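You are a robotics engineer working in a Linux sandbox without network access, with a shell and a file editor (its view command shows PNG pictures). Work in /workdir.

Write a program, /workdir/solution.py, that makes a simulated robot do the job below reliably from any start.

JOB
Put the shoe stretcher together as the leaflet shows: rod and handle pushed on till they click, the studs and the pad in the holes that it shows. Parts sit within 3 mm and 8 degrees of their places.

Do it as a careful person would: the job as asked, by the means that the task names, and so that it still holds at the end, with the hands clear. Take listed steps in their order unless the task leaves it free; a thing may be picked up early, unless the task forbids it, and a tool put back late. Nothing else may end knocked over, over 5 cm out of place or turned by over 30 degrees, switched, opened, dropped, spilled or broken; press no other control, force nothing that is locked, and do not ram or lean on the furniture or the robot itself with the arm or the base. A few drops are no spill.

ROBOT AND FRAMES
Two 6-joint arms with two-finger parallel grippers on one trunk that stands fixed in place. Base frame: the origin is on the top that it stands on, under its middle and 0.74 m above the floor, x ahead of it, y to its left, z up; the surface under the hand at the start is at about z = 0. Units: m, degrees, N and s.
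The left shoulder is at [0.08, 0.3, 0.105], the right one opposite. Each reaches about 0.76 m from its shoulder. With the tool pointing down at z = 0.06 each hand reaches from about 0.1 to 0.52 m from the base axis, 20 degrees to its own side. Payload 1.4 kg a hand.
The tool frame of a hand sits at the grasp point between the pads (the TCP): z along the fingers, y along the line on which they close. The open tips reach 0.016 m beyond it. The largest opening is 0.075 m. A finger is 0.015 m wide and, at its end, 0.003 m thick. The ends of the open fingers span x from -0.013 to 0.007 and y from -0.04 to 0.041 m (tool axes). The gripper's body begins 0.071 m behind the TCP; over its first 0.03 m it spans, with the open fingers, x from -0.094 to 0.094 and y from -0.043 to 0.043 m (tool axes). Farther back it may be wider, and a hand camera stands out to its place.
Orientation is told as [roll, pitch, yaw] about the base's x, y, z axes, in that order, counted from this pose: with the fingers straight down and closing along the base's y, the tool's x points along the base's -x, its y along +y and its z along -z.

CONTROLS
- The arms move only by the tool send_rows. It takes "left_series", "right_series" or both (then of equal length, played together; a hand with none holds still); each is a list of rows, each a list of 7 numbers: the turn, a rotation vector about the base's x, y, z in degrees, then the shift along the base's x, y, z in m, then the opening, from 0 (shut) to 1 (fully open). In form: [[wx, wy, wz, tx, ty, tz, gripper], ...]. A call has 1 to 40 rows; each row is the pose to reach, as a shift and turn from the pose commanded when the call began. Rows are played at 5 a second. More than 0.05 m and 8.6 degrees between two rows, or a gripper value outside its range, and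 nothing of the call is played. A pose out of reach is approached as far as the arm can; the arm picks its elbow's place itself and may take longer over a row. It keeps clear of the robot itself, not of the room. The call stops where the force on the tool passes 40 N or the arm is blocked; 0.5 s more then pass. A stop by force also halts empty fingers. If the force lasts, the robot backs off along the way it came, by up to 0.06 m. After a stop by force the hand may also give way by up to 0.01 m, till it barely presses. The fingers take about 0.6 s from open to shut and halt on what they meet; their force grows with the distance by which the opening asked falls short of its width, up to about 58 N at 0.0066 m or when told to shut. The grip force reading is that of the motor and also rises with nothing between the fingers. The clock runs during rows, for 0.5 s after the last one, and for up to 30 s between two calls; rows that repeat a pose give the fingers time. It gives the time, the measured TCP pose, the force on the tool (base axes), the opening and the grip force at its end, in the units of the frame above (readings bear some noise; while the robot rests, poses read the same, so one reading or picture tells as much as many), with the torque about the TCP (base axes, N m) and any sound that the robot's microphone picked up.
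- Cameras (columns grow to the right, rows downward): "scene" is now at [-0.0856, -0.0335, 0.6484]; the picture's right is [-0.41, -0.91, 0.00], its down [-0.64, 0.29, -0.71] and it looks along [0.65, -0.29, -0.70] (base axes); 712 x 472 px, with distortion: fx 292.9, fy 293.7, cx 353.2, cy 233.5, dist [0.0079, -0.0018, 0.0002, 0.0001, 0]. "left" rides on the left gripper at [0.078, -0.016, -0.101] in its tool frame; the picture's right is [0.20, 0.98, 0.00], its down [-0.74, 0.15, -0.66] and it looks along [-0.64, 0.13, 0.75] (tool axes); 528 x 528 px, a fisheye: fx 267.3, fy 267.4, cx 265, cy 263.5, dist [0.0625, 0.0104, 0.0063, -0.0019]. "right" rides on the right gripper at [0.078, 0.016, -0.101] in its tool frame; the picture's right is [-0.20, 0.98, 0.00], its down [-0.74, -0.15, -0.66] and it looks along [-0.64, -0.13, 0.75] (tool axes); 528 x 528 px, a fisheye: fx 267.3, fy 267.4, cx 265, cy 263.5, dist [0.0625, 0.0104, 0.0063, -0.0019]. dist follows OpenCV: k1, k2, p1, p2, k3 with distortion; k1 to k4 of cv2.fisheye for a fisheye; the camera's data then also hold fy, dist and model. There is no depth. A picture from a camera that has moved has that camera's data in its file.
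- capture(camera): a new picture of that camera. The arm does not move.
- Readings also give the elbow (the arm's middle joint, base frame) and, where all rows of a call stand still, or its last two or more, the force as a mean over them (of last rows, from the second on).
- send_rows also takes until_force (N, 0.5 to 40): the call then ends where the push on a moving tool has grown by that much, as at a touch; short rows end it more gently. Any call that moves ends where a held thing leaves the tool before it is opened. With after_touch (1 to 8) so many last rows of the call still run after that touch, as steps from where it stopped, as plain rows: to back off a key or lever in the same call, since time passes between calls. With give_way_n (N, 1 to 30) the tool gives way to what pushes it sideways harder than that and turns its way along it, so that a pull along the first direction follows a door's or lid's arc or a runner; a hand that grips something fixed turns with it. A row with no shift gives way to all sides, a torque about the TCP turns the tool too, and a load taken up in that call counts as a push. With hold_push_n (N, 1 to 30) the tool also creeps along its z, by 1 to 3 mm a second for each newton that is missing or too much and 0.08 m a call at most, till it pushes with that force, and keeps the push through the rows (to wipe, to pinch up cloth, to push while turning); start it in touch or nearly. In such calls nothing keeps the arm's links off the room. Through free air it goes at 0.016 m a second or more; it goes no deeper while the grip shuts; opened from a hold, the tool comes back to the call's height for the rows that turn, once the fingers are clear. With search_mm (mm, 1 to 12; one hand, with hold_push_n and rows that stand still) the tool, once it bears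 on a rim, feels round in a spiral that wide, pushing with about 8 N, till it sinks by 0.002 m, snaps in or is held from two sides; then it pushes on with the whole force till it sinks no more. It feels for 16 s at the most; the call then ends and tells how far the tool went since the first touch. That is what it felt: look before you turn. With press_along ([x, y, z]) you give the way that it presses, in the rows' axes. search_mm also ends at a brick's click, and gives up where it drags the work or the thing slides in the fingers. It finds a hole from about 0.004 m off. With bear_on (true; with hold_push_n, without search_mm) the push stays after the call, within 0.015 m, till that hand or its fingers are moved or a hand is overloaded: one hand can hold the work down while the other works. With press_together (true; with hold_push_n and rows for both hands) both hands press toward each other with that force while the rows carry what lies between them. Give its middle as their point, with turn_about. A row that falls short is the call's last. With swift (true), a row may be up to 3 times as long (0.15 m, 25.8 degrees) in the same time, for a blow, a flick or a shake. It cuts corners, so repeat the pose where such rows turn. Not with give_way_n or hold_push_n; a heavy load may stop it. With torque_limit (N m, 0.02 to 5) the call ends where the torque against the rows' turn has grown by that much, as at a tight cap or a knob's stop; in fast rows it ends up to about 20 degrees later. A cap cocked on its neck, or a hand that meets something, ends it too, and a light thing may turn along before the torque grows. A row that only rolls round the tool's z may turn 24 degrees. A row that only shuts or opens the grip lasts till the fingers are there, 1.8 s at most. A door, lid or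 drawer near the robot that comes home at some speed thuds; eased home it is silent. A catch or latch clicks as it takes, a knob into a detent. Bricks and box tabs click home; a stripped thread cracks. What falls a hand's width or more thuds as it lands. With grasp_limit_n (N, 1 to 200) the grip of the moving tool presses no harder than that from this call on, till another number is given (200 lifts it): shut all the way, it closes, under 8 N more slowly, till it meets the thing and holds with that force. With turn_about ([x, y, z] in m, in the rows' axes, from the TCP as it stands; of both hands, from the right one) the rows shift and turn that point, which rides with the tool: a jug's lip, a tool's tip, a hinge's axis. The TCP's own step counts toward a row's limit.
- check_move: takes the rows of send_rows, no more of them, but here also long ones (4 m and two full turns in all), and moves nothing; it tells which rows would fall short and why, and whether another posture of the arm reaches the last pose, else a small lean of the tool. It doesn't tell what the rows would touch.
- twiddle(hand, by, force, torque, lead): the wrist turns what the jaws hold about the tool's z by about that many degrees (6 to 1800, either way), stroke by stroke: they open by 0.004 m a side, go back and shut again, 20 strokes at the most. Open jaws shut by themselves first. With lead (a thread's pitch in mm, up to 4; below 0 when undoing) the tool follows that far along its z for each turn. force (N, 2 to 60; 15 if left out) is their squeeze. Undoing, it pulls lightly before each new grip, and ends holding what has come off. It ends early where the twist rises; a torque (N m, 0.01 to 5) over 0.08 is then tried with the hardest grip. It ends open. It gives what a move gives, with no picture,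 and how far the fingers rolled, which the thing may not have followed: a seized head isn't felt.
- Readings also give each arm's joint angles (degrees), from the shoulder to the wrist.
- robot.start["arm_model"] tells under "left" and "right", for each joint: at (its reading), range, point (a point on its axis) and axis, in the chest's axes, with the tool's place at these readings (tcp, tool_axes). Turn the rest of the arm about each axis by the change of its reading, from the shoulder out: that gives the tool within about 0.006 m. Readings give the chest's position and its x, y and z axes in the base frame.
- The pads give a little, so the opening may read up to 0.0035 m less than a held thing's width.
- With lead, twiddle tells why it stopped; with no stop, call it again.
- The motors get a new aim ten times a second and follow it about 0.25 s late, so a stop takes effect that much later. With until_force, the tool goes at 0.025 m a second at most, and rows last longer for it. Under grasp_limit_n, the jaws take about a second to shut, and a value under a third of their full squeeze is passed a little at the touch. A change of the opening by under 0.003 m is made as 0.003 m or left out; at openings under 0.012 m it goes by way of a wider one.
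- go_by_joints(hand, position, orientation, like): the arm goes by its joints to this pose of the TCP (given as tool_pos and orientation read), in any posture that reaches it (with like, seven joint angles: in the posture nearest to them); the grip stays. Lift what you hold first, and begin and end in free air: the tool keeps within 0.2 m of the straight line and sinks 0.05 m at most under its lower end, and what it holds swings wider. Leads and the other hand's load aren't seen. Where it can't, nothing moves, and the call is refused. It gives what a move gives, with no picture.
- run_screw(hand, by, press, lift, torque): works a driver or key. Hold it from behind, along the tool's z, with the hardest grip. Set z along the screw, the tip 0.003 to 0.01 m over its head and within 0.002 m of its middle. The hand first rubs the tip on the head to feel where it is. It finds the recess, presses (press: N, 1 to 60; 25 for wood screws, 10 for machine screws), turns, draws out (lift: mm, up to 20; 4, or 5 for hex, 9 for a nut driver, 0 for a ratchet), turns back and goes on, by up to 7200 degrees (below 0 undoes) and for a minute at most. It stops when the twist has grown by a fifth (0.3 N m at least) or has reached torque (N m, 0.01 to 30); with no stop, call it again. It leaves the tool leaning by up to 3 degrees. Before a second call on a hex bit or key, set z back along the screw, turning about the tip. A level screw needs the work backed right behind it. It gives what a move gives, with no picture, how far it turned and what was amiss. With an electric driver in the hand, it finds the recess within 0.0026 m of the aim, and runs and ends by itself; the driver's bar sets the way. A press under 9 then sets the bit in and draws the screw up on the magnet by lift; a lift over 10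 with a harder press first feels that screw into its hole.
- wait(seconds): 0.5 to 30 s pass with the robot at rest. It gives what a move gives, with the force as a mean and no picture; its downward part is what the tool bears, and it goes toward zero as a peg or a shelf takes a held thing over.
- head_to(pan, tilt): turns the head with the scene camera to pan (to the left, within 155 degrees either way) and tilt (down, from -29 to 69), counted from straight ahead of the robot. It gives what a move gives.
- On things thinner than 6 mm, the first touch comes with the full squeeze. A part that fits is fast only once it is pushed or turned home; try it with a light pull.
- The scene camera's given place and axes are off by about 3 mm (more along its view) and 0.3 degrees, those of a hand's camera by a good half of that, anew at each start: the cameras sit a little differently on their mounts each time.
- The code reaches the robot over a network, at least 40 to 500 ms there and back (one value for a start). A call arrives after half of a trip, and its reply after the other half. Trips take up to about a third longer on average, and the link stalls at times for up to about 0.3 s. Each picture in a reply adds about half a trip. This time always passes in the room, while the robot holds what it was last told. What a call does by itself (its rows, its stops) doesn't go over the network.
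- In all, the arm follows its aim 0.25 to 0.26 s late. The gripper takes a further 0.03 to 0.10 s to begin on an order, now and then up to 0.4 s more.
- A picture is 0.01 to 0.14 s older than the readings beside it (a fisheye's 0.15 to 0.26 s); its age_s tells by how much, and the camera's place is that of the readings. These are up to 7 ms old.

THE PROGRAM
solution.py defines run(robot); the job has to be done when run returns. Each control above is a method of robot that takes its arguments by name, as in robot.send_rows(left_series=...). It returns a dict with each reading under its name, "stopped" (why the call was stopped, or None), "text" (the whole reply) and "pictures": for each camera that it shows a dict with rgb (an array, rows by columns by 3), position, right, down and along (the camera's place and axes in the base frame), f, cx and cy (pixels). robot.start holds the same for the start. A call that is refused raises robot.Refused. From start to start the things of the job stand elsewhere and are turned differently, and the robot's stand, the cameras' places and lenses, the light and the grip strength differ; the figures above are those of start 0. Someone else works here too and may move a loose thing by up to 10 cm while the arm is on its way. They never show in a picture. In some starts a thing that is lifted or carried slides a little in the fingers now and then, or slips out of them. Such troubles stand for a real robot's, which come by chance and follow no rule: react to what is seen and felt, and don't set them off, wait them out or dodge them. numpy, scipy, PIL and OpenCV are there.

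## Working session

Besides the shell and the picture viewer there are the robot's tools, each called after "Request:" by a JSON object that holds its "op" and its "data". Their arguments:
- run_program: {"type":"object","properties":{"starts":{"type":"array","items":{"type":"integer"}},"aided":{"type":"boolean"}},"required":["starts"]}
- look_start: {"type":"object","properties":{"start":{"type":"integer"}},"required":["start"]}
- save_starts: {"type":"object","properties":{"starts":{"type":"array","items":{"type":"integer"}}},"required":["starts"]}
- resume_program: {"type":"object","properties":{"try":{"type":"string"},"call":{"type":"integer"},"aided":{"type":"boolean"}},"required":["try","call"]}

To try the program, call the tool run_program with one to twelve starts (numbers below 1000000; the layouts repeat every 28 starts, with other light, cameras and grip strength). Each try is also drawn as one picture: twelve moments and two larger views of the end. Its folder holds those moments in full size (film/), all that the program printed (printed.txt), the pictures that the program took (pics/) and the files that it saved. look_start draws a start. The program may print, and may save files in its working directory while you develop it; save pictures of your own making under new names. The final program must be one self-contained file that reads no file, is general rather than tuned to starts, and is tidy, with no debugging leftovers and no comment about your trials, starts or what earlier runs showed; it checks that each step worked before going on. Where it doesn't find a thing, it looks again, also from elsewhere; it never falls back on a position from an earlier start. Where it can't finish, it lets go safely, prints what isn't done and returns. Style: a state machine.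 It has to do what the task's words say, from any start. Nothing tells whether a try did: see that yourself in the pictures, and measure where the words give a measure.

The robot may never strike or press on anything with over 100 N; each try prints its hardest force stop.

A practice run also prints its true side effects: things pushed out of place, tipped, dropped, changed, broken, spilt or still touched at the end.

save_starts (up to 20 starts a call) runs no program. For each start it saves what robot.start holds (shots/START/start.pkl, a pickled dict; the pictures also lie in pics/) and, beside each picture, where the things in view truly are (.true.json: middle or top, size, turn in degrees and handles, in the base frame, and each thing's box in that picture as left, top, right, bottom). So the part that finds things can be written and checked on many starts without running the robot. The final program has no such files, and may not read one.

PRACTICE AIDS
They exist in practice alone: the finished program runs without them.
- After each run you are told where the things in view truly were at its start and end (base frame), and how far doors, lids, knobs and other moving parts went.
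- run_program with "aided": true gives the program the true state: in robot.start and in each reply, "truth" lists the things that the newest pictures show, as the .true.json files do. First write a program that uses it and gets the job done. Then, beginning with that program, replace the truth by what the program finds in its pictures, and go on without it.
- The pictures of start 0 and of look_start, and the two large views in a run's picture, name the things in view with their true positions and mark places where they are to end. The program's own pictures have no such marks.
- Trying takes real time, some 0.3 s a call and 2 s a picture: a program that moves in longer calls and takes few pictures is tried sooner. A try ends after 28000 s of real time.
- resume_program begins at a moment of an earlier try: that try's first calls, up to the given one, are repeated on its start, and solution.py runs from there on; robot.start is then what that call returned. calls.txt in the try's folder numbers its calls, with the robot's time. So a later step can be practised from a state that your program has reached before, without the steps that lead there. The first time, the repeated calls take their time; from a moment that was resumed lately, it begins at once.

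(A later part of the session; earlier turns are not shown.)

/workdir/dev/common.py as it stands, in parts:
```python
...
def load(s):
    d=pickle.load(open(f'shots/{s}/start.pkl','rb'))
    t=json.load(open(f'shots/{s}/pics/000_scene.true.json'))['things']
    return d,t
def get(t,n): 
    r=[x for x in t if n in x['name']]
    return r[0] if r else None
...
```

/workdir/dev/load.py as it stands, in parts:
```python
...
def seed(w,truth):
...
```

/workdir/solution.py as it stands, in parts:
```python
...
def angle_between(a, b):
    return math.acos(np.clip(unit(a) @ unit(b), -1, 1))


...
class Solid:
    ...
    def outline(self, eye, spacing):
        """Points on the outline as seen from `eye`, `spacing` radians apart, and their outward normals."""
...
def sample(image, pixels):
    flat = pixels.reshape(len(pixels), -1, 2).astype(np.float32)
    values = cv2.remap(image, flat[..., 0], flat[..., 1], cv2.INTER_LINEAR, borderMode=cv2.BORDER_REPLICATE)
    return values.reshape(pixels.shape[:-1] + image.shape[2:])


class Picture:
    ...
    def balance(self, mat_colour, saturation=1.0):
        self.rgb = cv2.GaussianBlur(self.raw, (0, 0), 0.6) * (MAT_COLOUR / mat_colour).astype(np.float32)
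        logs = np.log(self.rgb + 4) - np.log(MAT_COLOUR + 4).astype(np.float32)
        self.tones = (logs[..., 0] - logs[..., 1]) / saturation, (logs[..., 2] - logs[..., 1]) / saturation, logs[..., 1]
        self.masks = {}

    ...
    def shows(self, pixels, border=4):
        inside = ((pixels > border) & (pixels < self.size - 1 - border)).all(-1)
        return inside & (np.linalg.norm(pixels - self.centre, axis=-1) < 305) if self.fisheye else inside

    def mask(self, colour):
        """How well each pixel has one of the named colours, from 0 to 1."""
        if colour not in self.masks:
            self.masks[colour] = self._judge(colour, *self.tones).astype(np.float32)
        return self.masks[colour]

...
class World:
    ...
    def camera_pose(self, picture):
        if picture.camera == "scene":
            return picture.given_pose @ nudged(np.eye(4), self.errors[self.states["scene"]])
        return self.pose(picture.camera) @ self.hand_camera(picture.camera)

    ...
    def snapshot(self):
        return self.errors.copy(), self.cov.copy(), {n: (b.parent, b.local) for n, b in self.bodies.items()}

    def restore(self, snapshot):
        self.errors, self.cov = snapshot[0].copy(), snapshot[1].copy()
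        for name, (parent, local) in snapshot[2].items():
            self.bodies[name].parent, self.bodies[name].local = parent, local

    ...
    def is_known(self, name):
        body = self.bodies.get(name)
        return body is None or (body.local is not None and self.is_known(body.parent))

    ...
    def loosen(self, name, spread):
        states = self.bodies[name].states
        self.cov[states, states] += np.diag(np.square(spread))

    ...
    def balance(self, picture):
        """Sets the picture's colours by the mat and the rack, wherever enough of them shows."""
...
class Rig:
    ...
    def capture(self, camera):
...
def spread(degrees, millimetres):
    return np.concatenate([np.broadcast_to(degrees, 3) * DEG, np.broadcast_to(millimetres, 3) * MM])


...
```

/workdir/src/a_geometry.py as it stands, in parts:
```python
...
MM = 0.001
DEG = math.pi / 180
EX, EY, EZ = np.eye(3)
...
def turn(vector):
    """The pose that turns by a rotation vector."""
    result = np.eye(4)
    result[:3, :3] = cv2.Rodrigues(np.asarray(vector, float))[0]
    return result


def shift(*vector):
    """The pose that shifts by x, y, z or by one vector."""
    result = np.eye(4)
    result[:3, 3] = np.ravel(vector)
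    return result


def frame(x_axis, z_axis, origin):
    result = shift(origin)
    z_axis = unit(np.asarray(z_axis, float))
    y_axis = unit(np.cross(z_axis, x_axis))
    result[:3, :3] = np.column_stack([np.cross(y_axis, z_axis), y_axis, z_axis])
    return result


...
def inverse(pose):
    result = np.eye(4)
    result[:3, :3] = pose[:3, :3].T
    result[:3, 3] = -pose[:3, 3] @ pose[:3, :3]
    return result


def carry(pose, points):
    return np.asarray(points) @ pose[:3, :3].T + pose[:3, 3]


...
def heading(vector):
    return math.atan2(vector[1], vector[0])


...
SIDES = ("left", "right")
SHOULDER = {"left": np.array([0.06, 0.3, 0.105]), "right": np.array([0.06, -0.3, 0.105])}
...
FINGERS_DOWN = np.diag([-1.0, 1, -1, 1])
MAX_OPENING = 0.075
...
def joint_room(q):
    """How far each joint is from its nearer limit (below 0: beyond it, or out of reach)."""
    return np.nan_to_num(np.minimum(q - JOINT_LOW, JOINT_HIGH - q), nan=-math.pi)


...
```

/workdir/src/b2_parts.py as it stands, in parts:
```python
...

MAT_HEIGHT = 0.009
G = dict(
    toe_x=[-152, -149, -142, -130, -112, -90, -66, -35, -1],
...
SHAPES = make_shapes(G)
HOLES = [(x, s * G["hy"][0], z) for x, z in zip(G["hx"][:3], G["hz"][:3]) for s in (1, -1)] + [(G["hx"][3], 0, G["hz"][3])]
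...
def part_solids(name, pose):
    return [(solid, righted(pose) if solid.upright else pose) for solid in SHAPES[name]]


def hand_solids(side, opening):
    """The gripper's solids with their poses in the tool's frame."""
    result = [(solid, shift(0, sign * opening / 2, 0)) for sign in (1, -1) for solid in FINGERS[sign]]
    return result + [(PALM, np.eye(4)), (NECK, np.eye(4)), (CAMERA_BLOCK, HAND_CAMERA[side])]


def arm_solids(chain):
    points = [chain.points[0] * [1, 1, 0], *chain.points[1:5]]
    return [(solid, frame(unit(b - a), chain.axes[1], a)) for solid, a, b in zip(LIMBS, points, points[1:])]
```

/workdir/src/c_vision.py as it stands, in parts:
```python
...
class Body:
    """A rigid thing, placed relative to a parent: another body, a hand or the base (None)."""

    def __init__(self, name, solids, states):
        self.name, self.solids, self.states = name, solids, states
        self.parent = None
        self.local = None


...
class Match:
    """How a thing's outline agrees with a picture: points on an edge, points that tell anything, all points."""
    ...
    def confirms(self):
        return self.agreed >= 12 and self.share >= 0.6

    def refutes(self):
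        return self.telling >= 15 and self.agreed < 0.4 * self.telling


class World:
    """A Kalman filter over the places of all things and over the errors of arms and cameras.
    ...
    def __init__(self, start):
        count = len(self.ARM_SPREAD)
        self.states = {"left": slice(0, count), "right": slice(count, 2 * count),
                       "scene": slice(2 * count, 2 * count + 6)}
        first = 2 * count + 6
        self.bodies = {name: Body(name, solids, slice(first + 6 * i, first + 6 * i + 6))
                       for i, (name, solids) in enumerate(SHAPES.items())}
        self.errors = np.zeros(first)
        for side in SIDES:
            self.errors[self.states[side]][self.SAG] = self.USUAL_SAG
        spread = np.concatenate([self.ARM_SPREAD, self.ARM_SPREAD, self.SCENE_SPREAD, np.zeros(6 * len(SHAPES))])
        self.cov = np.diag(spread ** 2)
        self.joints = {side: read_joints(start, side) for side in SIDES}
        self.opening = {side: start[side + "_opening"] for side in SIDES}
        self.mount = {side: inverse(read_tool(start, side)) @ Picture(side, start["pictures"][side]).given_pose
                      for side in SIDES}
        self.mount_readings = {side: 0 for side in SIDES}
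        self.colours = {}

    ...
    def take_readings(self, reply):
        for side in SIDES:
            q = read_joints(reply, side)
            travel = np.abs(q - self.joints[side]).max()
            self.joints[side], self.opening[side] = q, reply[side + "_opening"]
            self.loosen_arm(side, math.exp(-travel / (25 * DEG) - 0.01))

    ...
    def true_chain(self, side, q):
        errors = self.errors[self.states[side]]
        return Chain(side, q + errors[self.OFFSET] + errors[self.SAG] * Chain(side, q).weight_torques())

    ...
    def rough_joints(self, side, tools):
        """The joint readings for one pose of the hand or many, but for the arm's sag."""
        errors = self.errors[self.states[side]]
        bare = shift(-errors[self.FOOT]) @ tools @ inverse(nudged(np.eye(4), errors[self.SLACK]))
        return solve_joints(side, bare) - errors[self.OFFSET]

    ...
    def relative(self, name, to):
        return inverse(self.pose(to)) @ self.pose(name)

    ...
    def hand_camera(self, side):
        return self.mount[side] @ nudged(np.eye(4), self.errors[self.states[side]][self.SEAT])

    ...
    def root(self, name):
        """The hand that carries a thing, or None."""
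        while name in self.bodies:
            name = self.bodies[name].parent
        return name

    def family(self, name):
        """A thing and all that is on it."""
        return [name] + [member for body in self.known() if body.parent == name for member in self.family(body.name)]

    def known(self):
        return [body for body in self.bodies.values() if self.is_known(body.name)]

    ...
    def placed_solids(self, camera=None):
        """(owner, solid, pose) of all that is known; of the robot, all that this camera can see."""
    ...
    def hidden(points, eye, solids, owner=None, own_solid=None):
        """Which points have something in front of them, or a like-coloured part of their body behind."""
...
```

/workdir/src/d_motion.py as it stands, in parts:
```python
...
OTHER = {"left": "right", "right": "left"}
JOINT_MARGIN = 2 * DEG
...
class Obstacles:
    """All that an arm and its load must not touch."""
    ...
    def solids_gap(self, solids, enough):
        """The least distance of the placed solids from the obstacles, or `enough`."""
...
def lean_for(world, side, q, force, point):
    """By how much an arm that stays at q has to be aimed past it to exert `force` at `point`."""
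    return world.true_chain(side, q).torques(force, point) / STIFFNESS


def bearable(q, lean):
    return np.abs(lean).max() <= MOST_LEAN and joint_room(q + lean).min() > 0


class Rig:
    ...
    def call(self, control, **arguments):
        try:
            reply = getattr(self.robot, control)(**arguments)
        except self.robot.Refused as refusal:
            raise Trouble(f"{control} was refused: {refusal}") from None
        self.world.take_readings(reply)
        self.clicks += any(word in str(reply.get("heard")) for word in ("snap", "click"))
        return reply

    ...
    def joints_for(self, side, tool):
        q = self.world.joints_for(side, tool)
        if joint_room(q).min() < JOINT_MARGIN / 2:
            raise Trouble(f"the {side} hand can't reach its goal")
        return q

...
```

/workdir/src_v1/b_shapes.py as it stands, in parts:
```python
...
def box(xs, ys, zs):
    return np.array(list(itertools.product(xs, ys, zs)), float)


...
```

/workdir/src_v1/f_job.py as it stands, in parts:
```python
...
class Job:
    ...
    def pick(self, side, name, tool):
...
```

```bash
cd /workdir && python3 - <<'EOF'
import re
s=open('src/d_motion.py').read()
s=s.replace('''        self.world.take_readings(reply)
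        self.clicks''','''        if "left_tool_pos" in reply:
            self.world.take_readings(reply)
        self.clicks''')
open('src/d_motion.py','w').write(s)
s=open('src/c_vision.py').read()
s=s.replace('''    def known(self):
''','''    def load(self, side):
        """The things that a hand carries."""
        return [body.name for body in self.known() if self.root(body.name) == side]

    def known(self):
''')
s=s.replace('''    def __init__(self, name, solids, states):
        self.name, self.solids, self.states = name, solids, states
''','''    def __init__(self, name, states):
        self.name, self.states = name, states
''')
s=s.replace('''        self.bodies = {name: Body(name, solids, slice(first + 6 * i, first + 6 * i + 6))
                       for i, (name, solids) in enumerate(SHAPES.items())}
''','''        self.bodies = {name: Body(name, slice(first + 6 * i, first + 6 * i + 6)) for i, name in enumerate(SHAPES)}
''')
open('src/c_vision.py','w').write(s)
EOF
cat > src/b3_parts.py <<'EOF'


# ---------------------------------------------------------------- how the parts are held and where they belong

UP = frame(EZ, -EX, (0, 0, 0))
TIP_LENGTH, TIP_HALF_WIDTH = 15.35 * MM, 6 * MM


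class Grip:
    """A way to hold a part: the tool's pose in the part's frame and the point midway between the pads."""

    def __init__(self, cost, tool, point, width, mounts):
        self.cost, self.tool, self.point, self.width, self.mounts = cost, tool, point, width, mounts

    def opening(self, play):
        return min(self.width + play, MAX_OPENING)


def pinches(cost, point, width, depths, pitches, base=FINGERS_DOWN, mounts=True, pitch_cost=0.0):
    """Grips that close along the y of `base` on a point (mm), with the fingertips a depth (mm) past it.

    The hand is pitched about that line, with its camera on either side; the mouth's side is better.
    """
    point = np.array(point) * MM
    return [Grip(cost + 1.2 * flip + 0.5 * rank + pitch_cost * pitch ** 2,
                 shift(point) @ base @ turn(pitch * EY) @ turn(flip * math.pi * EZ) @ shift(0, 0, depth * MM - TIP_LENGTH),
                 point, width * MM, mounts)
            for pitch in np.array(pitches) * DEG for flip in (0, 1) for rank, depth in enumerate(depths)]


def spins(degrees):
    return [turn(angle * DEG * EX) for angle in range(0, 360, degrees)]


def lying(name, attitude, key=0):
    """A thing in an attitude with its lowest point at height 0 and its solid number `key` over the origin."""
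    lowest = min(carry(attitude, solid.corners)[:, 2].min() for solid in SHAPES[name] if solid.opaque)
    return shift(*-carry(attitude, SHAPES[name][key].centre)[:2], -lowest) @ attitude


class Part:
    """All that is known of a part beforehand.

    seat: its pose at home in the toe block's frame. entry: how far (mm) it is engaged there.
    twins: turns that leave it looking the same. rests: how it may lie on a level top, the usual way
    first. push: the force that seats it, or the most that is tried if it clicks.
    """

    def __init__(self, name, seat, entry, grips, twins, rests, push, clicks=False, key=0):
        self.seat, self.entry, self.grips, self.twins = seat, entry * MM, grips, twins
        self.rests, self.key = [lying(name, attitude, key) for attitude in rests], key
        self.push, self.clicks = push, clicks
        self.on_rod = abs(seat[0, 0]) > 0.5


def button(name, hole, width, head, slope):
    base = inverse(UP) @ FINGERS_DOWN
    grips = pinches(0, (head, 0, 0), width, [1.7], range(-60, 61, 10), base, pitch_cost=4)
    grips += pinches(1, (head, 0, 0), width, [1.7], range(70, 291, 20), base, mounts=False)
    return Part(name, shift(np.array(HOLES[hole]) * MM) @ UP, 13, grips, spins(15),
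                [turn(-slope * DEG * EY), turn(90 * DEG * EY), UP], 20)


def heel_grips():
    around, above = range(-180, 180, 10), range(-60, 61, 10)
    grips = [grip for cost, x in ((0, 20), (0.2, 10), (0.2, 30)) for grip in pinches(cost, (x, 0, 2), 52, [4], around)]
    grips += pinches(0.3, (20, 0, 13), 52, [4], above)
    return grips + pinches(0.5, (27.2, 0, 11), 53, [4], around, turn(90 * DEG * EZ) @ FINGERS_DOWN, mounts=False)


PARTS = {
    "rod": Part("rod", shift(-0.0206, 0, 0), 20.6,
                [grip for cost, x in ((0, 85), (0.3, 70), (0.6, 55), (0.3, 100))
                 for grip in pinches(cost, (x, 0, 0), 8, [6, 2.5], range(-50, 51, 10))],
                spins(15), [turn(1.86 * DEG * EY)], 34, clicks=True, key=1),
    "spacer": Part("spacer", shift(0.0059, 0, 0), 116.5, pinches(0, (19.75, 0, 0), 23.6, [5], range(-60, 61, 10)),
                   spins(15), [np.eye(4), UP], 6),
    "heel": Part("heel", shift(0.0459, 0, 0), 76.5, heel_grips(), spins(360),
                 spins(90) + [UP], 8),
    "handle": Part("handle", shift(0.1005, 0, 0), 22,
                   pinches(0, (25.75, 0, 0), 53.6, [6, 3], range(-60, 61, 10))
                   + pinches(1, (12, 0, 0), 17.7, [6, 3], range(-60, 61, 10), mounts=False),
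                   spins(180), [np.eye(4)], 34, clicks=True),
    "stud1": button("stud1", 0, 16, 3.7, 24), "stud2": button("stud2", 3, 16, 3.7, 24),
    "stud3": button("stud3", 4, 16, 3.7, 24), "pad": button("pad", 6, 27.4, 4.2, 41),
}
EOF
cat > src/e_plan.py <<'EOF'


# ---------------------------------------------------------------- planning

HOVER = 0.06  # the hand comes straight along its fingers from this far off
LIFT = 0.025
SHORT = 4 * MM  # the fingers need room beside a stud until it is this near its seat
FORK_OPENING = 0.056
LEAST_GAP = 0.5 * MM
REGRIP_COST = 3.0
HAND_CORNERS = box((0.09, -0.09), (-0.03, 0.03), (-0.07,))
STAGES = [(0.13, 0.03), (0.13, 0.1), (0.19, 0.02), (0.19, 0.07), (0.25, 0.05), (0.19, 0.115), (0.07, 0.11), (0.0, 0.11)]


def backed_off(tool, distance):
    return tool @ shift(0, 0, -distance)


def raised(tool, height):
    return shift(0, 0, height) @ tool


def awkwardness(world, side, tools):
    """The cost of tool poses: for a leaning hand, joints near their limits and a stretched elbow."""
    room = joint_room(world.rough_joints(side, tools))
    cost = (np.maximum(1 - room / (12 * DEG), 0) ** 2).sum(-1) + 2 * np.maximum(1 - room[..., 2] / (45 * DEG), 0)
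    cost += (np.arccos(np.clip(-tools[..., 2, 2], -1, 1)) / (55 * DEG)) ** 2 + (tools[..., 2, 1] / 0.5) ** 2
    lowest = tools[..., 2, 3] + (tools[..., 2, :3] @ HAND_CORNERS.T).min(-1)
    return np.where((room.min(-1) > JOINT_MARGIN) & (lowest > -0.01), cost, np.inf)


def tightness(obstacles, tools, opening, room=4 * MM):
    """The cost of the least gap that the hand leaves in any of the poses."""
    gap = room
    for tool in tools:
        gap = obstacles.gap(obstacles.world.joints_for(obstacles.side, tool), opening, gap)
        if gap < LEAST_GAP:
            return math.inf
    return 0.5 * (1 - gap / room)


def cheapest(costs, extra_cost):
    """The (cost, index) that is least once extra_cost(index), which is slow and never below 0, is added."""
    best = (math.inf, None)
    for index in np.argsort(costs):
        if costs[index] >= best[0]:
            break
        best = min(best, (costs[index] + extra_cost(index), index), key=lambda entry: entry[0])
    return best


def holding_force(toe, push):
    """What the fork exerts against a push: along its fingers, so that the mat's friction takes a share."""
    return 0.8 * push * toe[:3, 0] - max(10, 4 + 0.55 * push) * EZ


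def plan_fork(world, side):
    """The tool's pose in the toe block's frame at which the fingers stand like a fork before its nose."""
    toe, obstacles = world.pose("toe"), Obstacles(world, side, (OTHER[side], OTHER[side] + " arm"))
    options = list(itertools.product(np.arange(-65, 66, 5) * DEG, (0, 1)))
    forks = np.array([shift(-0.139, 0, TIP_HALF_WIDTH * math.sin(abs(pitch)) - 0.020) @ turn(pitch * EY) @ FINGERS_DOWN
                      @ turn(flip * math.pi * EZ) @ shift(0, 0, -TIP_LENGTH) for pitch, flip in options])
    tools = np.stack([toe @ forks, backed_off(toe @ forks, HOVER)], axis=1)
    costs = awkwardness(world, side, tools).max(1) + [((pitch + 45 * DEG) / (22 * DEG)) ** 2 + flip for pitch, flip in options]

    def extra_cost(index):
        q = world.joints_for(side, tools[index, 0])
        firm = bearable(q, lean_for(world, side, q, holding_force(toe, 30), carry(tools[index, 0], TIP_LENGTH * EZ)))
        return tightness(obstacles, tools[index], MAX_OPENING) + 3 * (not firm)

    index = cheapest(costs, extra_cost)[1]
    return None if index is None else forks[index]


def plan_view(world, side, point, shunned=()):
    """(cost, joint angles) for a good look at a point, from elsewhere than the `shunned` camera places."""
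    outward = heading(point - SHOULDER[side])
    options = list(itertools.product(np.arange(-60, 61, 20) * DEG, np.arange(0, 61, 15) * DEG, (0.12, 0.17, 0.24, 0.32)))
    tools = np.array([backed_off(shift(point) @ turn((outward + yaw) * EZ) @ turn(-pitch * EY) @ FINGERS_DOWN, distance)
                      for yaw, pitch, distance in options])
    eyes = (tools @ world.hand_camera(side))[:, :3, 3]
    costs = awkwardness(world, side, tools) + [0.3 * yaw ** 2 + 8 * distance for yaw, _, distance in options]
    for place in shunned:
        costs += 3 * (np.linalg.norm(eyes - place, axis=1) < 0.08)
    obstacles = Obstacles(world, side)
    blinds = [entry for entry in world.placed_solids() if entry[0] in ("leaflet", OTHER[side], OTHER[side] + " arm")]

    def extra_cost(index):
        free = obstacles.gap(world.joints_for(side, tools[index]), MAX_OPENING, 0.035) >= 0.035
        return 0 if free and not world.hidden(point[None], eyes[index], blinds)[0] else math.inf

    cost, index = cheapest(costs, extra_cost)
    return cost, None if index is None else world.joints_for(side, tools[index])


class Leg:
    """One carry of a part: the hand, the grip, the twin that is gripped, and where the part goes.

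    goal: its pose on the mat in the board's frame or, if it `mounts`, its twin at the seat.
    """

    def __init__(self, side, grip, twin, goal, mounts):
        self.side, self.grip, self.twin, self.goal, self.mounts = side, grip, twin, goal, mounts


class Table:
    """The costs of holding a part in each of some poses, by each hand and grip.

    They begin as lower bounds; the slow check for room is made only where it matters.
    """

    def __init__(self, world, poses, holds, sweep, extra_cost):
        self.poses, self.holds, self.sweep, self.extra_cost = np.array(poses), holds, sweep, extra_cost
        grips = np.array([grip.tool for _, grip in holds])
        self.costs = np.full((len(poses), len(holds)), np.inf)
        self.checked = np.zeros(self.costs.shape, bool)
        for side in SIDES:
            own = np.array([hand == side for hand, _ in holds])
            for row, pose in zip(self.costs, self.poses):
                row[own] = np.max([awkwardness(world, side, tools) for tools in sweep(pose @ grips[own])], axis=0)

    def check(self, place, hold):
        """Makes a cost exact; tells whether it was so already."""
        if self.checked[place, hold]:
            return True
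        side, grip = self.holds[hold]
        self.costs[place, hold] += self.extra_cost(side, grip, self.sweep(self.poses[place] @ grip.tool))
        self.checked[place, hold] = True
        return False


class Planner:
    """Finds the cheapest way of a part to its seat, with stops on the mat to take it anew if need be."""

    def __init__(self, world, name, engaged=False):
        self.world, self.name, self.part = world, name, PARTS[name]
        self.forks = {side: plan_fork(world, OTHER[side]) if self.part.on_rod else None for side in SIDES}
        self.obstacles = {side: Obstacles(world, side, (name, OTHER[side], OTHER[side] + " arm"), self.holder_solids(side))
                          for side in SIDES}
        self.seat = world.pose("toe") @ self.part.seat
        self.holds = list(itertools.product(SIDES, self.part.grips))
        self.efforts = np.array([grip.cost for _, grip in self.holds])
        self.mount = Table(world, [self.seat @ twin for twin in self.part.twins], self.holds, self.mount_sweep, self.mount_cost)
        self.mount.costs[:, [not grip.mounts or (self.part.on_rod and self.forks[side] is None)
                             for side, grip in self.holds]] = np.inf
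        self.pick = self.mount if engaged else self.top_table([world.pose(name) @ twin for twin in self.part.twins])
        self.stage = None

    def holder_solids(self, side):
        if self.forks[side] is None:
            return []
        tool = self.world.pose("toe") @ self.forks[side]
        chain = self.world.true_chain(OTHER[side], self.world.joints_for(OTHER[side], tool))
        return [(solid, tool @ pose) for solid, pose in hand_solids(OTHER[side], FORK_OPENING)] + arm_solids(chain)

    def top_table(self, poses):
        return Table(self.world, poses, self.holds, lambda tool: [tool, raised(tool, LIFT), backed_off(tool, HOVER)],
                     lambda side, grip, tools: tightness(self.obstacles[side], tools, grip.opening(0.016)))

    def mount_sweep(self, tool):
        axis = self.seat[:3, 0]
        return [shift(axis * SHORT * (not self.part.on_rod)) @ tool, shift(axis * (self.part.entry + 0.012)) @ tool,
                backed_off(tool, 0.04)]

    def mount_cost(self, side, grip, tools):
        q = self.world.joints_for(side, tools[0])
        lean = lean_for(self.world, side, q, -self.seat[:3, 0], self.seat[:3, 3])
        share = next((share for share in (1, 0.9, 0.8, 0.7) if bearable(q, share * self.part.push * lean)), -math.inf)
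        return 8 * (1 - share) + (tightness(self.obstacles[side], tools, grip.opening(0.008)) if share > 0 else 0)

    def stages(self):
        """Poses on the mat in which the part has room."""
        board, rests = self.world.pose("board"), self.part.rests
        upright = abs((self.world.pose(self.name) @ inverse(rests[0]))[2, 2]) > 0.9 or len(rests) == 1
        poses = [board @ shift(*place, 0) @ turn(yaw * DEG * EZ) @ rest for place in STAGES
                 for yaw in range(0, 360, 15) for rest in (rests[:1] if upright else rests)]
        return [pose for pose in poses
                if self.obstacles["left"].solids_gap(part_solids(self.name, raised(pose, 7 * MM)), 6 * MM) >= 6 * MM]

    def chain(self, stops):
        """The cheapest way with so many stops, by the present costs: (cost, [(table, place, hold), ...])."""
        onward = [self.mount.costs.min(0) + self.efforts]
        for _ in range(stops):
            resting = (self.stage.costs + onward[-1]).min(1, keepdims=True) + REGRIP_COST
            onward.append((self.stage.costs + resting).min(0) + self.efforts)
        totals = self.pick.costs + onward.pop()
        place, hold = np.unravel_index(totals.argmin(), totals.shape)
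        entries = [(self.pick, place, hold)]
        while onward:
            leaving = self.stage.costs + onward.pop()
            place = (self.stage.costs[:, hold] + leaving.min(1)).argmin()
            entries += [(self.stage, place, hold), (self.stage, place, leaving[place].argmin())]
            hold = entries[-1][2]
        return totals.min(), entries + [(self.mount, self.mount.costs[:, hold].argmin(), hold)]

    def first_leg(self):
        """The first Leg of the cheapest way, or None."""
        self.cost, self.entries = math.inf, None
        for stops in range(1 if self.pick is self.mount else 4):
            if self.cost < (stops + 0.5) * REGRIP_COST:
                break
            if stops == 1:
                self.stage = self.top_table(self.stages())
            while True:
                cost, entries = self.chain(stops)
                if cost >= self.cost:
                    break
                if all([table.check(place, hold) for table, place, hold in entries]):
                    self.cost, self.entries = cost, entries
        if self.entries is None:
            return None
        (_, twin, hold), (table, place, _) = self.entries[:2]
        mounts = table is self.mount
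        goal = self.part.twins[place] if mounts else inverse(self.world.pose("board")) @ table.poses[place]
        return Leg(*self.holds[hold], self.part.twins[twin], goal, mounts)
EOF
sed -i 's/^UP=frame.*$//' dev/load.py
mv src/f_job.py src_v1/f_job_old.py
cat > dev/t19.py <<'EOF'
exec(open('dev/load.py').read())
def truth_world(s):
    d,t=load_start(s)
    for c in ('left','right'):
        for x in json.load(open(f'shots/{s}/pics/000_{c}.true.json'))['things']:
            if not get(t,x['name']): t.append(x)
    w=World(d)
    if not get(t,'heel'): print(s,'no heel');return None
    seed(w,t);l=get(t,'leaflet')
    if l: w.place('leaflet',None,shift(*l['centre'][:2],0)@turn(EZ*l['yaw']*DEG),[0]*6)
    return w
def describe(w,side,tool):
    q=w.joints_for(side,tool);z=tool[:3,2]
    return 'tilt%3.0f q%s'%(math.acos(-z[2])/DEG,np.round(q/DEG).astype(int))
if __name__=='__main__':
  for s in map(int,sys.argv[1:]) if sys.argv[1:] else range(28):
    w=truth_world(s)
    if w is None: continue
    B=w.pose('board');t0=time.time()
    row=['== %d yaw %.0f heel %.0f:'%(s,heading(B[:3,0])/DEG,heading(w.relative('heel','board')[:3,0])/DEG)]
    for n in PARTS:
        t1=time.time();p=Planner(w,n);leg=p.first_leg()
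        row.append('%s %.1f %s (%.0fs)'%(n,p.cost,''.join(p.holds[e[2]][0][0] for e in p.entries[::2]) if leg else '-',time.time()-t1))
        if leg and len(sys.argv)>1:
            for tb,pl,h in p.entries:
                side,g=p.holds[h];rel=inverse(B)@tb.poses[pl]
                print('   ',n,side,'c %.1f'%tb.costs[pl,h],'g %.1f'%g.cost,g.point/MM,describe(w,side,tb.poses[pl]@g.tool),'at',rel[:2,3],'yaw %.0f'%(heading(rel[:3,0])/DEG))
            if p.forks[side] is not None: print('      fork',describe(w,OTHER[side],w.pose('toe')@p.forks[side]))
        w.place(n,'toe',PARTS[n].seat,[0]*6)
    print(' '.join(row),flush=True)
EOF
python3 dev/t19.py 6 0
```

```text
    rod right c 0.0 g 0.0 [85.  0.  0.] tilt  0 q[ -2  14 107  58   0  43] at [-0.09 -0.1 ] yaw 0
    rod right c 0.3 g 0.0 [85.  0.  0.] tilt 15 q[ 8 25 94 48 -9 54] at [-0.09  0.04] yaw 0
      fork tilt 40 q[-56  10 122   7  -7  -9]
    spacer right c 0.3 g 0.0 [19.75  0.    0.  ] tilt 10 q[-12  29  85  57   5  32] at [ 0.11 -0.1 ] yaw 0
    spacer right c 0.1 g 0.0 [19.75  0.    0.  ] tilt 10 q[20 27 87 61  9 65] at [-0.06  0.04] yaw 0
      fork tilt 40 q[-56  10 122   7  -7  -9]
    heel right c 2.0 g 0.0 [20.  0.  2.] tilt 30 q[-2 58 37 54 -5 -9] at [0.21 0.07] yaw 54
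    heel right c 0.5 g 0.0 [20.  0.  2.] tilt 30 q[24 23 94 50 28 66] at [-0.02  0.04] yaw 0
      fork tilt 40 q[-56  10 122   7  -7  -9]
    handle right c 0.3 g 0.0 [25.75  0.    0.  ] tilt 30 q[-13  37  75  41  15  28] at [ 0.22 -0.08] yaw 0
    handle right c 0.3 g 0.0 [25.75  0.    0.  ] tilt 30 q[16 28 88 47 26 57] at [0.03 0.04] yaw 0
      fork tilt 40 q[-56  10 122   7  -7  -9]
    stud1 right c 0.0 g 0.0 [3.7 0.  0. ] tilt  0 q[ 52  -8 129  59   0  67] at [-0.26 -0.12] yaw 0
    stud1 right c 0.1 g 0.0 [3.7 0.  0. ] tilt  0 q[ 49  29  83  67   0 -56] at [-0.19  0.06] yaw 0
    stud2 right c 0.0 g 0.0 [3.7 0.  0. ] tilt  0 q[ 40  -8 129  59   0  55] at [-0.21 -0.12] yaw 0
    stud2 right c 0.1 g 0.0 [3.7 0.  0. ] tilt  0 q[34 23 92 65  0 49] at [-0.16  0.02] yaw 0
    stud3 right c 0.0 g 0.0 [3.7 0.  0. ] tilt  0 q[ 26  -8 129  59   0  56] at [-0.16 -0.12] yaw 0
    stud3 right c 0.2 g 0.0 [3.7 0.  0. ] tilt  0 q[ 30  22  92  65   0 105] at [-0.14  0.06] yaw 0
    pad right c 0.0 g 0.0 [4.2 0.  0. ] tilt  0 q[ 44   0 122  58   0  89] at [-0.23 -0.06] yaw 0
    pad right c 0.0 g 0.0 [4.2 0.  0. ] tilt  0 q[ 38  20  93  66   0 -97] at [-0.11  0.04] yaw 0
== 6 yaw -45 heel 54: rod 0.3 r (0s) spacer 0.3 r (0s) heel 2.5 r (0s) handle 0.6 r (0s) stud1 0.1 r (0s) stud2 0.1 r (0s) stud3 0.2 r (0s) pad 0.0 r (0s)
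    rod right c 0.3 g 0.0 [85.  0.  0.] tilt 30 q[ -7  -1 126  29  18  34] at [-0.09 -0.1 ] yaw 0
    rod right c 0.4 g 0.0 [85.  0.  0.] tilt 30 q[10 21 99 41 24 51] at [-0.09  0.04] yaw 0
      fork tilt 40 q[-60  27  98  14 -10 -12]
    spacer right c 0.4 g 0.0 [19.75  0.    0.  ] tilt 10 q[-23  40  66  63   4  22] at [ 0.11 -0.1 ] yaw 0
    spacer right c 0.4 g 0.0 [19.75  0.    0.  ] tilt 18 q[  2  17 104  40  -3  49] at [-0.06  0.04] yaw 0
      fork tilt 40 q[-60  27  98  14 -10 -12]
    heel right c 1.1 g 0.5 [27.2  0.  11. ] tilt 50 q[-18  48  64  20 -21 -19] at [0.23 0.07] yaw -35
    heel right c 0.8 g 0.5 [27.2  0.  11. ] tilt 50 q[  0  19 108  11 -33 -33] at [-0.03  0.11] yaw 0
    heel right c 0.1 g 0.0 [20.  0.  2.] tilt 20 q[12 39 68 61 17 55] at [-0.03  0.11] yaw 0
    heel right c 0.1 g 0.0 [20.  0.  2.] tilt 20 q[ 6 26 89 51 15 49] at [-0.02  0.04] yaw 0
      fork tilt 40 q[-60  27  98  14 -10 -12]
    handle right c 0.9 g 0.0 [25.75  0.    0.  ] tilt 30 q[-22  50  52  48  11  20] at [ 0.22 -0.08] yaw 0
    handle right c 1.1 g 0.0 [25.75  0.    0.  ] tilt 30 q[ 3 29 88 41 22 44] at [0.03 0.04] yaw 0
      fork tilt 40 q[-60  27  98  14 -10 -12]
    stud1 right c 0.1 g 0.1 [3.7 0.  0. ] tilt 10 q[ 27  -7 130  65  -5  26] at [-0.26 -0.12] yaw 0
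    stud1 right c 0.0 g 0.1 [3.7 0.  0. ] tilt 10 q[ 41  24  94  66   9 -63] at [-0.19  0.06] yaw 0
    stud2 right c 0.1 g 0.0 [3.7 0.  0. ] tilt  0 q[ 24 -12 132  59   0  -6] at [-0.21 -0.12] yaw 0
    stud2 right c 0.1 g 0.0 [3.7 0.  0. ] tilt  0 q[19 19 98 63  0 34] at [-0.16  0.02] yaw 0
    stud3 right c 0.0 g 0.0 [3.7 0.  0. ] tilt  0 q[  2  -8 129  59   0  32] at [-0.16 -0.12] yaw 0
    stud3 right c 0.2 g 0.0 [3.7 0.  0. ] tilt  0 q[15 19 96 64  0 90] at [-0.14  0.06] yaw 0
    pad right c 0.0 g 0.0 [4.2 0.  0. ] tilt  0 q[ 23  -7 128  59   0  68] at [-0.23 -0.06] yaw 0
    pad right c 0.0 g 0.0 [4.2 0.  0. ] tilt  0 q[11 23 89 67  0 56] at [-0.11  0.04] yaw 0
== 0 yaw -45 heel -35: rod 0.7 r (0s) spacer 0.8 r (0s) heel 5.7 rr (0s) handle 2.0 r (0s) stud1 0.2 r (0s) stud2 0.2 r (0s) stud3 0.2 r (0s) pad 0.0 r (0s)
```

```bash
cd /workdir && python3 dev/t19.py 2>&1 | sed 's/ (0s)//g'
```

```text
== 0 yaw -45 heel -35: rod 0.7 r spacer 0.8 r heel 5.7 rr handle 2.0 r stud1 0.2 r stud2 0.2 r stud3 0.2 r pad 0.0 r
== 1 yaw -50 heel -158: rod 0.4 r spacer 0.4 r heel 9.6 rrr handle 1.1 r stud1 0.1 r stud2 0.1 r stud3 0.3 r pad 0.1 r
== 2 yaw -47 heel 178: rod 0.3 r spacer 0.2 r heel 5.3 rr handle 0.9 r stud1 0.1 r stud2 0.2 r stud3 0.4 r pad 0.0 r
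== 3 yaw -90 heel -73: rod 0.5 r spacer 0.2 r heel 0.1 r handle 0.8 r stud1 0.1 r stud2 0.1 r stud3 0.3 r pad 0.0 r
== 4 yaw 0 heel -45: rod 3.0 r (1s) spacer inf - (1s) heel inf - handle inf - stud1 0.2 l stud2 0.2 l stud3 0.6 l pad 0.2 l
== 5 yaw -45 heel -48: rod 0.7 r spacer 0.4 r heel 4.7 rr handle 1.9 r stud1 0.5 r stud2 0.1 l stud3 0.3 l pad 0.1 r
== 6 yaw -45 heel 54: rod 0.3 r spacer 0.3 r heel 2.5 r handle 0.6 r stud1 0.1 r stud2 0.1 r stud3 0.2 r pad 0.0 r
== 7 yaw -7 heel -129: rod 2.9 r (1s) spacer inf - (1s) heel inf - handle inf - stud1 0.1 l stud2 0.2 l stud3 0.6 l pad 0.2 l
== 8 yaw -45 heel -110: rod 0.6 r spacer 0.7 r heel inf - handle 1.5 r stud1 0.2 r stud2 0.1 r stud3 0.2 r pad 0.1 r
== 9 yaw -44 heel -164: rod 0.9 r spacer 2.0 r heel 10.7 rrr handle 7.9 rr (1s) stud1 0.2 r stud2 0.1 r stud3 0.2 r pad 0.0 r
== 10 yaw -45 heel 112: rod 0.4 r spacer 0.3 r heel 5.4 rr handle 1.1 r stud1 0.1 r stud2 0.1 r stud3 0.2 r pad 0.0 r
== 11 yaw -45 heel -154: rod 0.3 r spacer 0.3 r heel 9.9 rrr handle 0.6 r stud1 0.1 r stud2 0.1 r stud3 0.2 r pad 0.0 r
== 12 yaw 0 heel 0: rod 3.0 r (1s) spacer inf - (1s) heel inf - handle inf - stud1 0.2 l stud2 0.2 l stud3 0.6 l pad 0.2 l
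== 13 yaw -47 heel -46: rod 0.4 r spacer 0.3 r heel 4.6 rr handle 0.6 r stud1 0.2 r stud2 0.3 r stud3 0.3 r pad 0.0 r
== 14 yaw -7 heel 172: rod 2.6 r (1s) spacer inf - (1s) heel inf - handle inf - stud1 0.1 l stud2 0.2 l stud3 0.6 l pad 0.2 l
== 15 yaw -44 heel 85: rod 0.4 r spacer 0.3 r heel 1.9 r handle 0.6 r stud1 0.2 r stud2 0.3 r stud3 0.3 r pad 0.0 r
== 16 yaw -44 heel 53: rod 0.3 r spacer 0.3 r heel 4.9 rr handle 1.1 r stud1 0.1 r stud2 0.1 r stud3 0.2 r pad 0.0 r
== 17 yaw -90 heel -69: rod 0.6 r spacer 0.2 r heel 0.3 r handle 0.8 r stud1 0.1 r stud2 0.1 r stud3 0.3 r pad 0.0 r
== 18 yaw -45 heel -60: rod 0.4 r spacer 0.3 r heel 4.5 rr handle 0.6 r stud1 0.2 r stud2 0.3 r stud3 0.3 r pad 0.0 r
== 19 yaw -45 heel -95: rod 0.3 r spacer 0.3 r heel 5.4 rr handle 1.4 r stud1 0.2 r stud2 0.3 r stud3 0.2 r pad 0.0 r
== 20 yaw 0 heel 76: rod 3.4 r (1s) spacer 7.4 rl (1s) heel 7.3 ll (1s) handle inf - (1s) stud1 0.1 l stud2 0.1 l stud3 0.2 l pad 0.0 l
== 21 yaw -44 heel -171: rod 0.7 r spacer 1.1 r heel 10.1 rrr handle 3.3 r stud1 0.2 r stud2 0.2 r stud3 0.2 r pad 0.0 r
== 22 yaw -48 heel -32: rod 0.3 r spacer 0.3 r heel 4.6 rr handle 0.3 r stud1 0.2 r stud2 0.3 r stud3 0.3 r pad 0.0 r
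== 23 yaw -48 heel 98: rod 0.6 r spacer 0.7 r heel 7.4 rr handle 1.5 r stud1 0.2 r stud2 0.1 r stud3 0.3 r pad 0.1 r
== 24 yaw -90 heel 20: rod 0.5 r spacer 0.2 r heel 0.1 r handle 0.8 r stud1 0.1 r stud2 0.1 r stud3 0.3 r pad 0.0 r
== 25 yaw 0 heel 128: rod 3.4 r (1s) spacer 7.4 rl (1s) heel inf - handle inf - (1s) stud1 0.1 l stud2 0.1 l stud3 0.2 l pad 0.0 l
== 26 yaw -46 heel 173: rod 0.7 r spacer 1.0 r heel inf - handle 3.1 r stud1 0.3 r stud2 0.2 r stud3 0.2 r pad 0.0 r
== 27 yaw 0 heel 158: rod 3.4 r (1s) spacer 7.4 rl (1s) heel 10.5 lll (1s) handle inf - (1s) stud1 0.1 l stud2 0.1 l stud3 0.2 l pad 0.0 l
```

```bash
cd /workdir && cat > src/c2_search.py <<'EOF'


# ---------------------------------------------------------------- searching a picture

def grid(centre, radius, step):
    """Level places within a radius of a centre."""
    line = np.arange(-math.floor(radius / step), math.floor(radius / step) + 1) * step
    offsets = box(line, line, (0,))
    return centre + offsets[np.linalg.norm(offsets, axis=1) <= radius]


def open_view(world, picture, names):
    """1 where the picture may show the named things, 0 where the robot or another known thing is."""
    result = np.ones(picture.raw.shape[:2], np.uint8)
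    to_camera = inverse(world.camera_pose(picture))
    for owner, solid, pose in world.placed_solids(picture.camera):
        if owner not in (*names, "board", "rack") and solid.opaque:
            points = carry(to_camera @ pose, solid.outline(inverse(to_camera @ pose)[:3, 3], 0.01)[0])
            points = points[points[:, 2] > 0.2 * np.linalg.norm(points, axis=1)]
            if len(points) > 2:
                cv2.fillConvexPoly(result, cv2.convexHull(np.round(picture.pixels(points)).astype(np.int32)), 0)
    pixels = np.stack(np.meshgrid(*map(np.arange, picture.size)), -1)
    return (result * picture.shows(pixels, border=0)).astype(np.float32)


def rank_poses(world, picture, free, name, attitudes, places, blur):
    """Tries a thing in each attitude at each place; gives (score, pose) of each attitude's best place.

    The score is the length of outline, in pixels, that has the thing's colour inside and not outside.
    `blur` (m) is how far from the outline the colours are looked at.
    """
    camera = world.camera_pose(picture)
    to_camera, middle = inverse(camera), places.mean(0)
    colours = {solid.colour for solid in SHAPES[name]} - {None, "hole"}
    masks = {colour: (picture.mask(colour) - 0.5) * free for colour in colours}
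    result = []
    for attitude in attitudes:
        own = [(name, *entry) for entry in part_solids(name, shift(middle) @ attitude)]
        scores = np.zeros(len(places))
        for _, solid, pose in own:
            if solid.colour in masks and solid.samples:
                spacing = max(solid.radius / 6, 1.5 * MM) / np.linalg.norm(middle - camera[:3, 3])
                points, normals = solid.outline(carry(inverse(pose), camera[:3, 3]), spacing)
                points, normals = carry(pose, points), normals @ pose[:3, :3].T
                shown = ~world.hidden(points, camera[:3, 3], own, name, solid)
                for side in (-1, 1) if shown.any() else ():
                    probes = (points + side * min(blur, solid.thickness / 2) * normals)[shown]
                    pixels = picture.pixels(carry(to_camera, probes + (places - middle)[:, None]))
                    scores -= side * spacing * picture.focal[0] * sample(masks[solid.colour], pixels).sum(1)
        result.append((scores.max(), shift(places[scores.argmax()]) @ attitude))
    return sorted(result, key=lambda entry: -entry[0])


def find_board(world, picture):
    """The board's rough pose, from a view of the top from above: the greenest area is the mat."""
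    step = 0.006
    xs, ys = np.arange(-0.2, 1.0, step), np.arange(-0.9, 0.9, step)
    places = box(xs, ys, (MAT_HEIGHT,)).reshape(len(xs), len(ys), 3)
    pixels = picture.pixels(carry(inverse(world.camera_pose(picture)), places))
    free = sample(open_view(world, picture, ()), pixels) > 0.9
    colours = sample(cv2.medianBlur(picture.raw, 5), pixels)
    green = np.log((colours[..., 1] + 4) / (colours[..., 0] + 4))
    greenest = free & (green >= np.percentile(green[free], 97.5))
    picture.balance(np.median(colours[greenest], axis=0))
    mat = ((sample(picture.mask("mat"), pixels) - 0.5) * free).astype(np.float32)
    offsets = box(*[np.arange(-60, 61) * step] * 2, (0,)).reshape(121, 121, 3)
    best = (0, None)
    for yaw in np.arange(0, 360, 3) * DEG:
        u, v, _ = np.moveaxis(offsets @ turn(yaw * EZ)[:3, :3], -1, 0)
        template = 2.0 * ((abs(u) < 0.29) & (v > -0.03) & (v < 0.157)) - ((abs(u) < 0.32) & (abs(v) < 0.18))
        template -= 2.0 * (np.hypot((u + 0.144) / 0.076, (v - 0.04) / 0.039) < 1)
        scores = cv2.filter2D(mat, -1, template.astype(np.float32), borderType=cv2.BORDER_CONSTANT) * step ** 2
        if scores.max() > best[0]:
            best = (scores.max(), shift(places.reshape(-1, 3)[scores.argmax()]) @ turn(yaw * EZ))
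    return best[1] if best[0] > 0.04 else None


def floor_under(world, point):
    """The point straight below on the rack, the mat or the table."""
    for name, solid in (("rack", SHAPES["rack"][0]), ("board", SHAPES["board"][1])):
        if (np.abs(carry(inverse(world.pose(name)), point)) <= solid.corners.max(0))[:2].all():
            return np.array([*point[:2], MAT_HEIGHT + RACK_HEIGHT * (name == "rack")])
    return point * [1, 1, 0]


def likely_places(world, picture, free, solid, count):
    """(strength, place) of the patches on and round the board that look most like a solid's colour and size."""
    step, size = 0.003, np.ptp(solid.corners, axis=0).prod() ** (1 / 3)
    us, vs = np.arange(-0.45, 0.45, step), np.arange(-0.33, 0.3, step)
    places = carry(world.pose("board"), box(us, vs, (size / 2,))).reshape(len(us), len(vs), 3)
    pixels = picture.pixels(carry(inverse(world.camera_pose(picture)), places))
    seen = sample(free, pixels) * picture.shows(pixels)
    colour = sample(picture.mask(solid.colour), pixels) * seen

    def mean(spread):
        values, weights = (cv2.GaussianBlur(image, (0, 0), spread / step) for image in (colour, seen))
        return values / np.maximum(weights, 0.5)

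    contrast = mean(size / 3) - mean(size)
    peaks = (contrast >= cv2.dilate(contrast, np.ones((int(2 * size / step),) * 2))) & (contrast > 0.08)
    order = np.argsort(-contrast[peaks])[:count]
    return [(strength, floor_under(world, place)) for strength, place in zip(contrast[peaks][order], places[peaks][order])]
EOF
cat > src/e2_eyes.py <<'EOF'


# ---------------------------------------------------------------- looking

REACHES = (40, 24, 14, 8, 4, 2.5, 2.5)
SLID = spread([0, 0, 1], [1, 1, 0])  # a thing on a level top may shift and turn a little
PUSHED = spread([0, 0, 8], [10, 10, 0])
SLIPPED = spread([3, 8, 3], [4, 0.5, 4])  # in the fingers
LYING = spread([1.5, 1.5, 6], [3, 3, 0.7])


class Eyes:
    """Takes pictures and keeps the world model true to them. lost: things that are not where they were."""

    def __init__(self, rig):
        self.rig, self.world = rig, rig.world
        self.lost = set()
        self.picture, self.matches = None, {}

    def fit(self, fresh=(), start=None):
        """Fits all known things. A load is fitted only while `fresh`: it shows the same in every picture."""
        world, camera = self.world, self.picture.camera
        names = [body.name for body in world.known()]
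        passive = [member for name in self.lost if world.is_known(name) for member in world.family(name)]
        if camera in SIDES:
            passive += [name for name in world.load(camera) if name not in fresh]
            names += [camera] * (not world.load(camera) and not self.rig.lean[camera].any())
        return world.fit(self.picture, names, REACHES, passive, start)

    def total(self, matches, name):
        return sum((matches[member] for member in self.world.family(name)), Match())

    def look(self, camera, fresh=()):
        """Corrects the model by a new picture; tells whether the picture could be matched."""
        world = self.world
        self.picture = self.rig.capture(camera)
        prior = world.snapshot()
        self.matches = self.fit(fresh)
        if self.matches["board"].share < 0.75:
            self.try_other_starts(prior, fresh)
        if not self.matches["board"].confirms():
            world.restore(prior)
            self.matches = {name: Match() for name in self.matches}
            return False
        for name in ("toe", "rack", *PARTS):
            if world.is_known(name) and world.bodies[name].parent != "toe":
                prior = self.follow(name, prior, fresh)
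        return True

    def try_other_starts(self, prior, fresh):
        """A camera's place may be too far off for the search for edges to take hold at once."""
        world = self.world
        best = world.snapshot()
        for _ in range(10):
            world.restore(prior)
            start = self.rig.dice.multivariate_normal(np.zeros(len(world.cov)), world.cov, check_valid="ignore")
            matches = self.fit(fresh, start)
            if sum(matches.values(), Match()).agreed > sum(self.matches.values(), Match()).agreed:
                self.matches, best = matches, world.snapshot()
                if matches["board"].share > 0.85:
                    break
        world.restore(best)

    def follow(self, name, prior, fresh):
        """Tries whether a thing that matches badly has moved a little, else counts it lost. Gives the prior to go on with."""
        world, match = self.world, self.total(self.matches, name)
        held = world.root(name) in SIDES
        if name not in self.lost and match.telling >= 15 and match.share < (0.9 if held else 0.7):
            best = world.snapshot()
            world.restore(prior)
            world.loosen(name, SLIPPED if held else PUSHED)
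            loosened = world.snapshot()
            matches = self.fit((*fresh, name))
            trial = self.total(matches, name)
            if trial.confirms() and trial.agreed > 1.15 * match.agreed + 5:
                self.matches, match, prior = matches, trial, loosened
            else:
                world.restore(best)
        if match.refutes():
            self.lost.add(name)
        elif match.confirms() and match.share > 0.8:
            self.lost.discard(name)
        return prior

    def patches(self, name, count=3):
        """The places where the last picture may show a thing, likeliest first."""
        free = open_view(self.world, self.picture, (name, *self.lost))
        return likely_places(self.world, self.picture, free, SHAPES[name][PARTS[name].key if name in PARTS else 0], count)

    def search(self, name):
        """Searches the last picture for a thing that lies on a level top; tells whether it was found for sure."""
        world, solid = self.world, SHAPES[name][0]
        rests = PARTS[name].rests if name in PARTS else [lying(name, np.eye(4))]
        free = open_view(world, self.picture, (name, *self.lost))
        turns = np.arange(0, 2 * math.pi, np.clip(solid.thickness / solid.radius / 4, 3 * DEG, 15 * DEG))
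        guesses = []
        for _, place in self.patches(name):
            places = grid(place, 0.012 + solid.thickness / 3, 0.0025)
            attitudes = [turn(angle * EZ) @ rest for rest in rests for angle in turns]
            guesses += rank_poses(world, self.picture, free, name, attitudes, places, 0.003)
        poses = []
        for _, pose in sorted(guesses, key=lambda entry: -entry[0]):
            if len(poses) < 10 and all(unlike(name, pose, other) for other in poses):
                poses.append(pose)
        prior, trials = world.snapshot(), []
        for pose in poses:
            world.place(name, "board", inverse(world.pose("board")) @ pose, LYING if name in PARTS else 2 * SLID)
            match = sum(world.fit(self.picture, world.family(name), REACHES[2:]).values(), Match())
            trials.append((2 * match.agreed - match.telling, match, world.pose(name), world.snapshot()))
            world.restore(prior)
        if not trials:
            return False
        score, match, pose, state = max(trials, key=lambda trial: trial[0])
        rivals = [trial[0] for trial in trials if unlike(name, pose, trial[2])]
        if not match.confirms() or match.share < 0.7 or score < 1.15 * max(rivals, default=0):
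            return False
        world.restore(state)
        self.lost.discard(name)
        return True


def unlike(name, pose, other):
    """Whether two poses of a thing differ by more than a fit can make up for."""
    key = SHAPES[name][0].centre
    if np.linalg.norm(carry(pose, key) - carry(other, key)) > 0.012:
        return True
    if name == "spacer":
        return abs(pose[:3, 0] @ other[:3, 0]) < math.cos(25 * DEG)
    askew = angle_between(pose[:3, 0], other[:3, 0]) > 25 * DEG
    return askew or (name == "heel" and angle_between(pose[:3, 2], other[:3, 2]) > 25 * DEG)
EOF
python3 - <<'EOF'
s=open('/workdir/src/b2_parts.py').read()
s=s.replace("MAT_HEIGHT = 0.009\n","MAT_HEIGHT, RACK_HEIGHT = 0.009, 0.0073\n")
open('/workdir/src/b2_parts.py','w').write(s)
EOF
cat > dev/build.py <<'EOF'
import sys,glob
ORDER=['a_geometry','b_shapes','b2_parts','b3_parts','c_vision','c2_search','d_motion','e_plan','e2_eyes','f_job']
text=''.join(open('/workdir/src/%s.py'%f).read() for f in ORDER)
for extra in sys.argv[1:]:
    text+='\n\n'+open('/workdir/dev/'+extra+'.py').read()
open('/workdir/solution.py','w').write(text)
compile(text,'solution.py','exec')
print(len(text.splitlines()),'lines')
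EOF
sed -i "s|^for _f in sorted.*|for _f in ['/workdir/src/%s.py'%f for f in ['a_geometry','b_shapes','b2_parts','b3_parts','c_vision','c2_search','d_motion','e_plan','e2_eyes','f_job']]: os.path.exists(_f) and exec(compile(open(_f).read(),_f,'exec'))|" dev/load.py; head -5 dev/load.py
```

```text
import sys,glob,pickle,json,time,os
sys.path.insert(0,'/workdir/dev')
for _f in ['/workdir/src/%s.py'%f for f in ['a_geometry','b_shapes','b2_parts','b3_parts','c_vision','c2_search','d_motion','e_plan','e2_eyes','f_job']]: os.path.exists(_f) and exec(compile(open(_f).read(),_f,'exec'))
from common import pk,bgr,mont,lab,crop,get
from common import load as load_start
```

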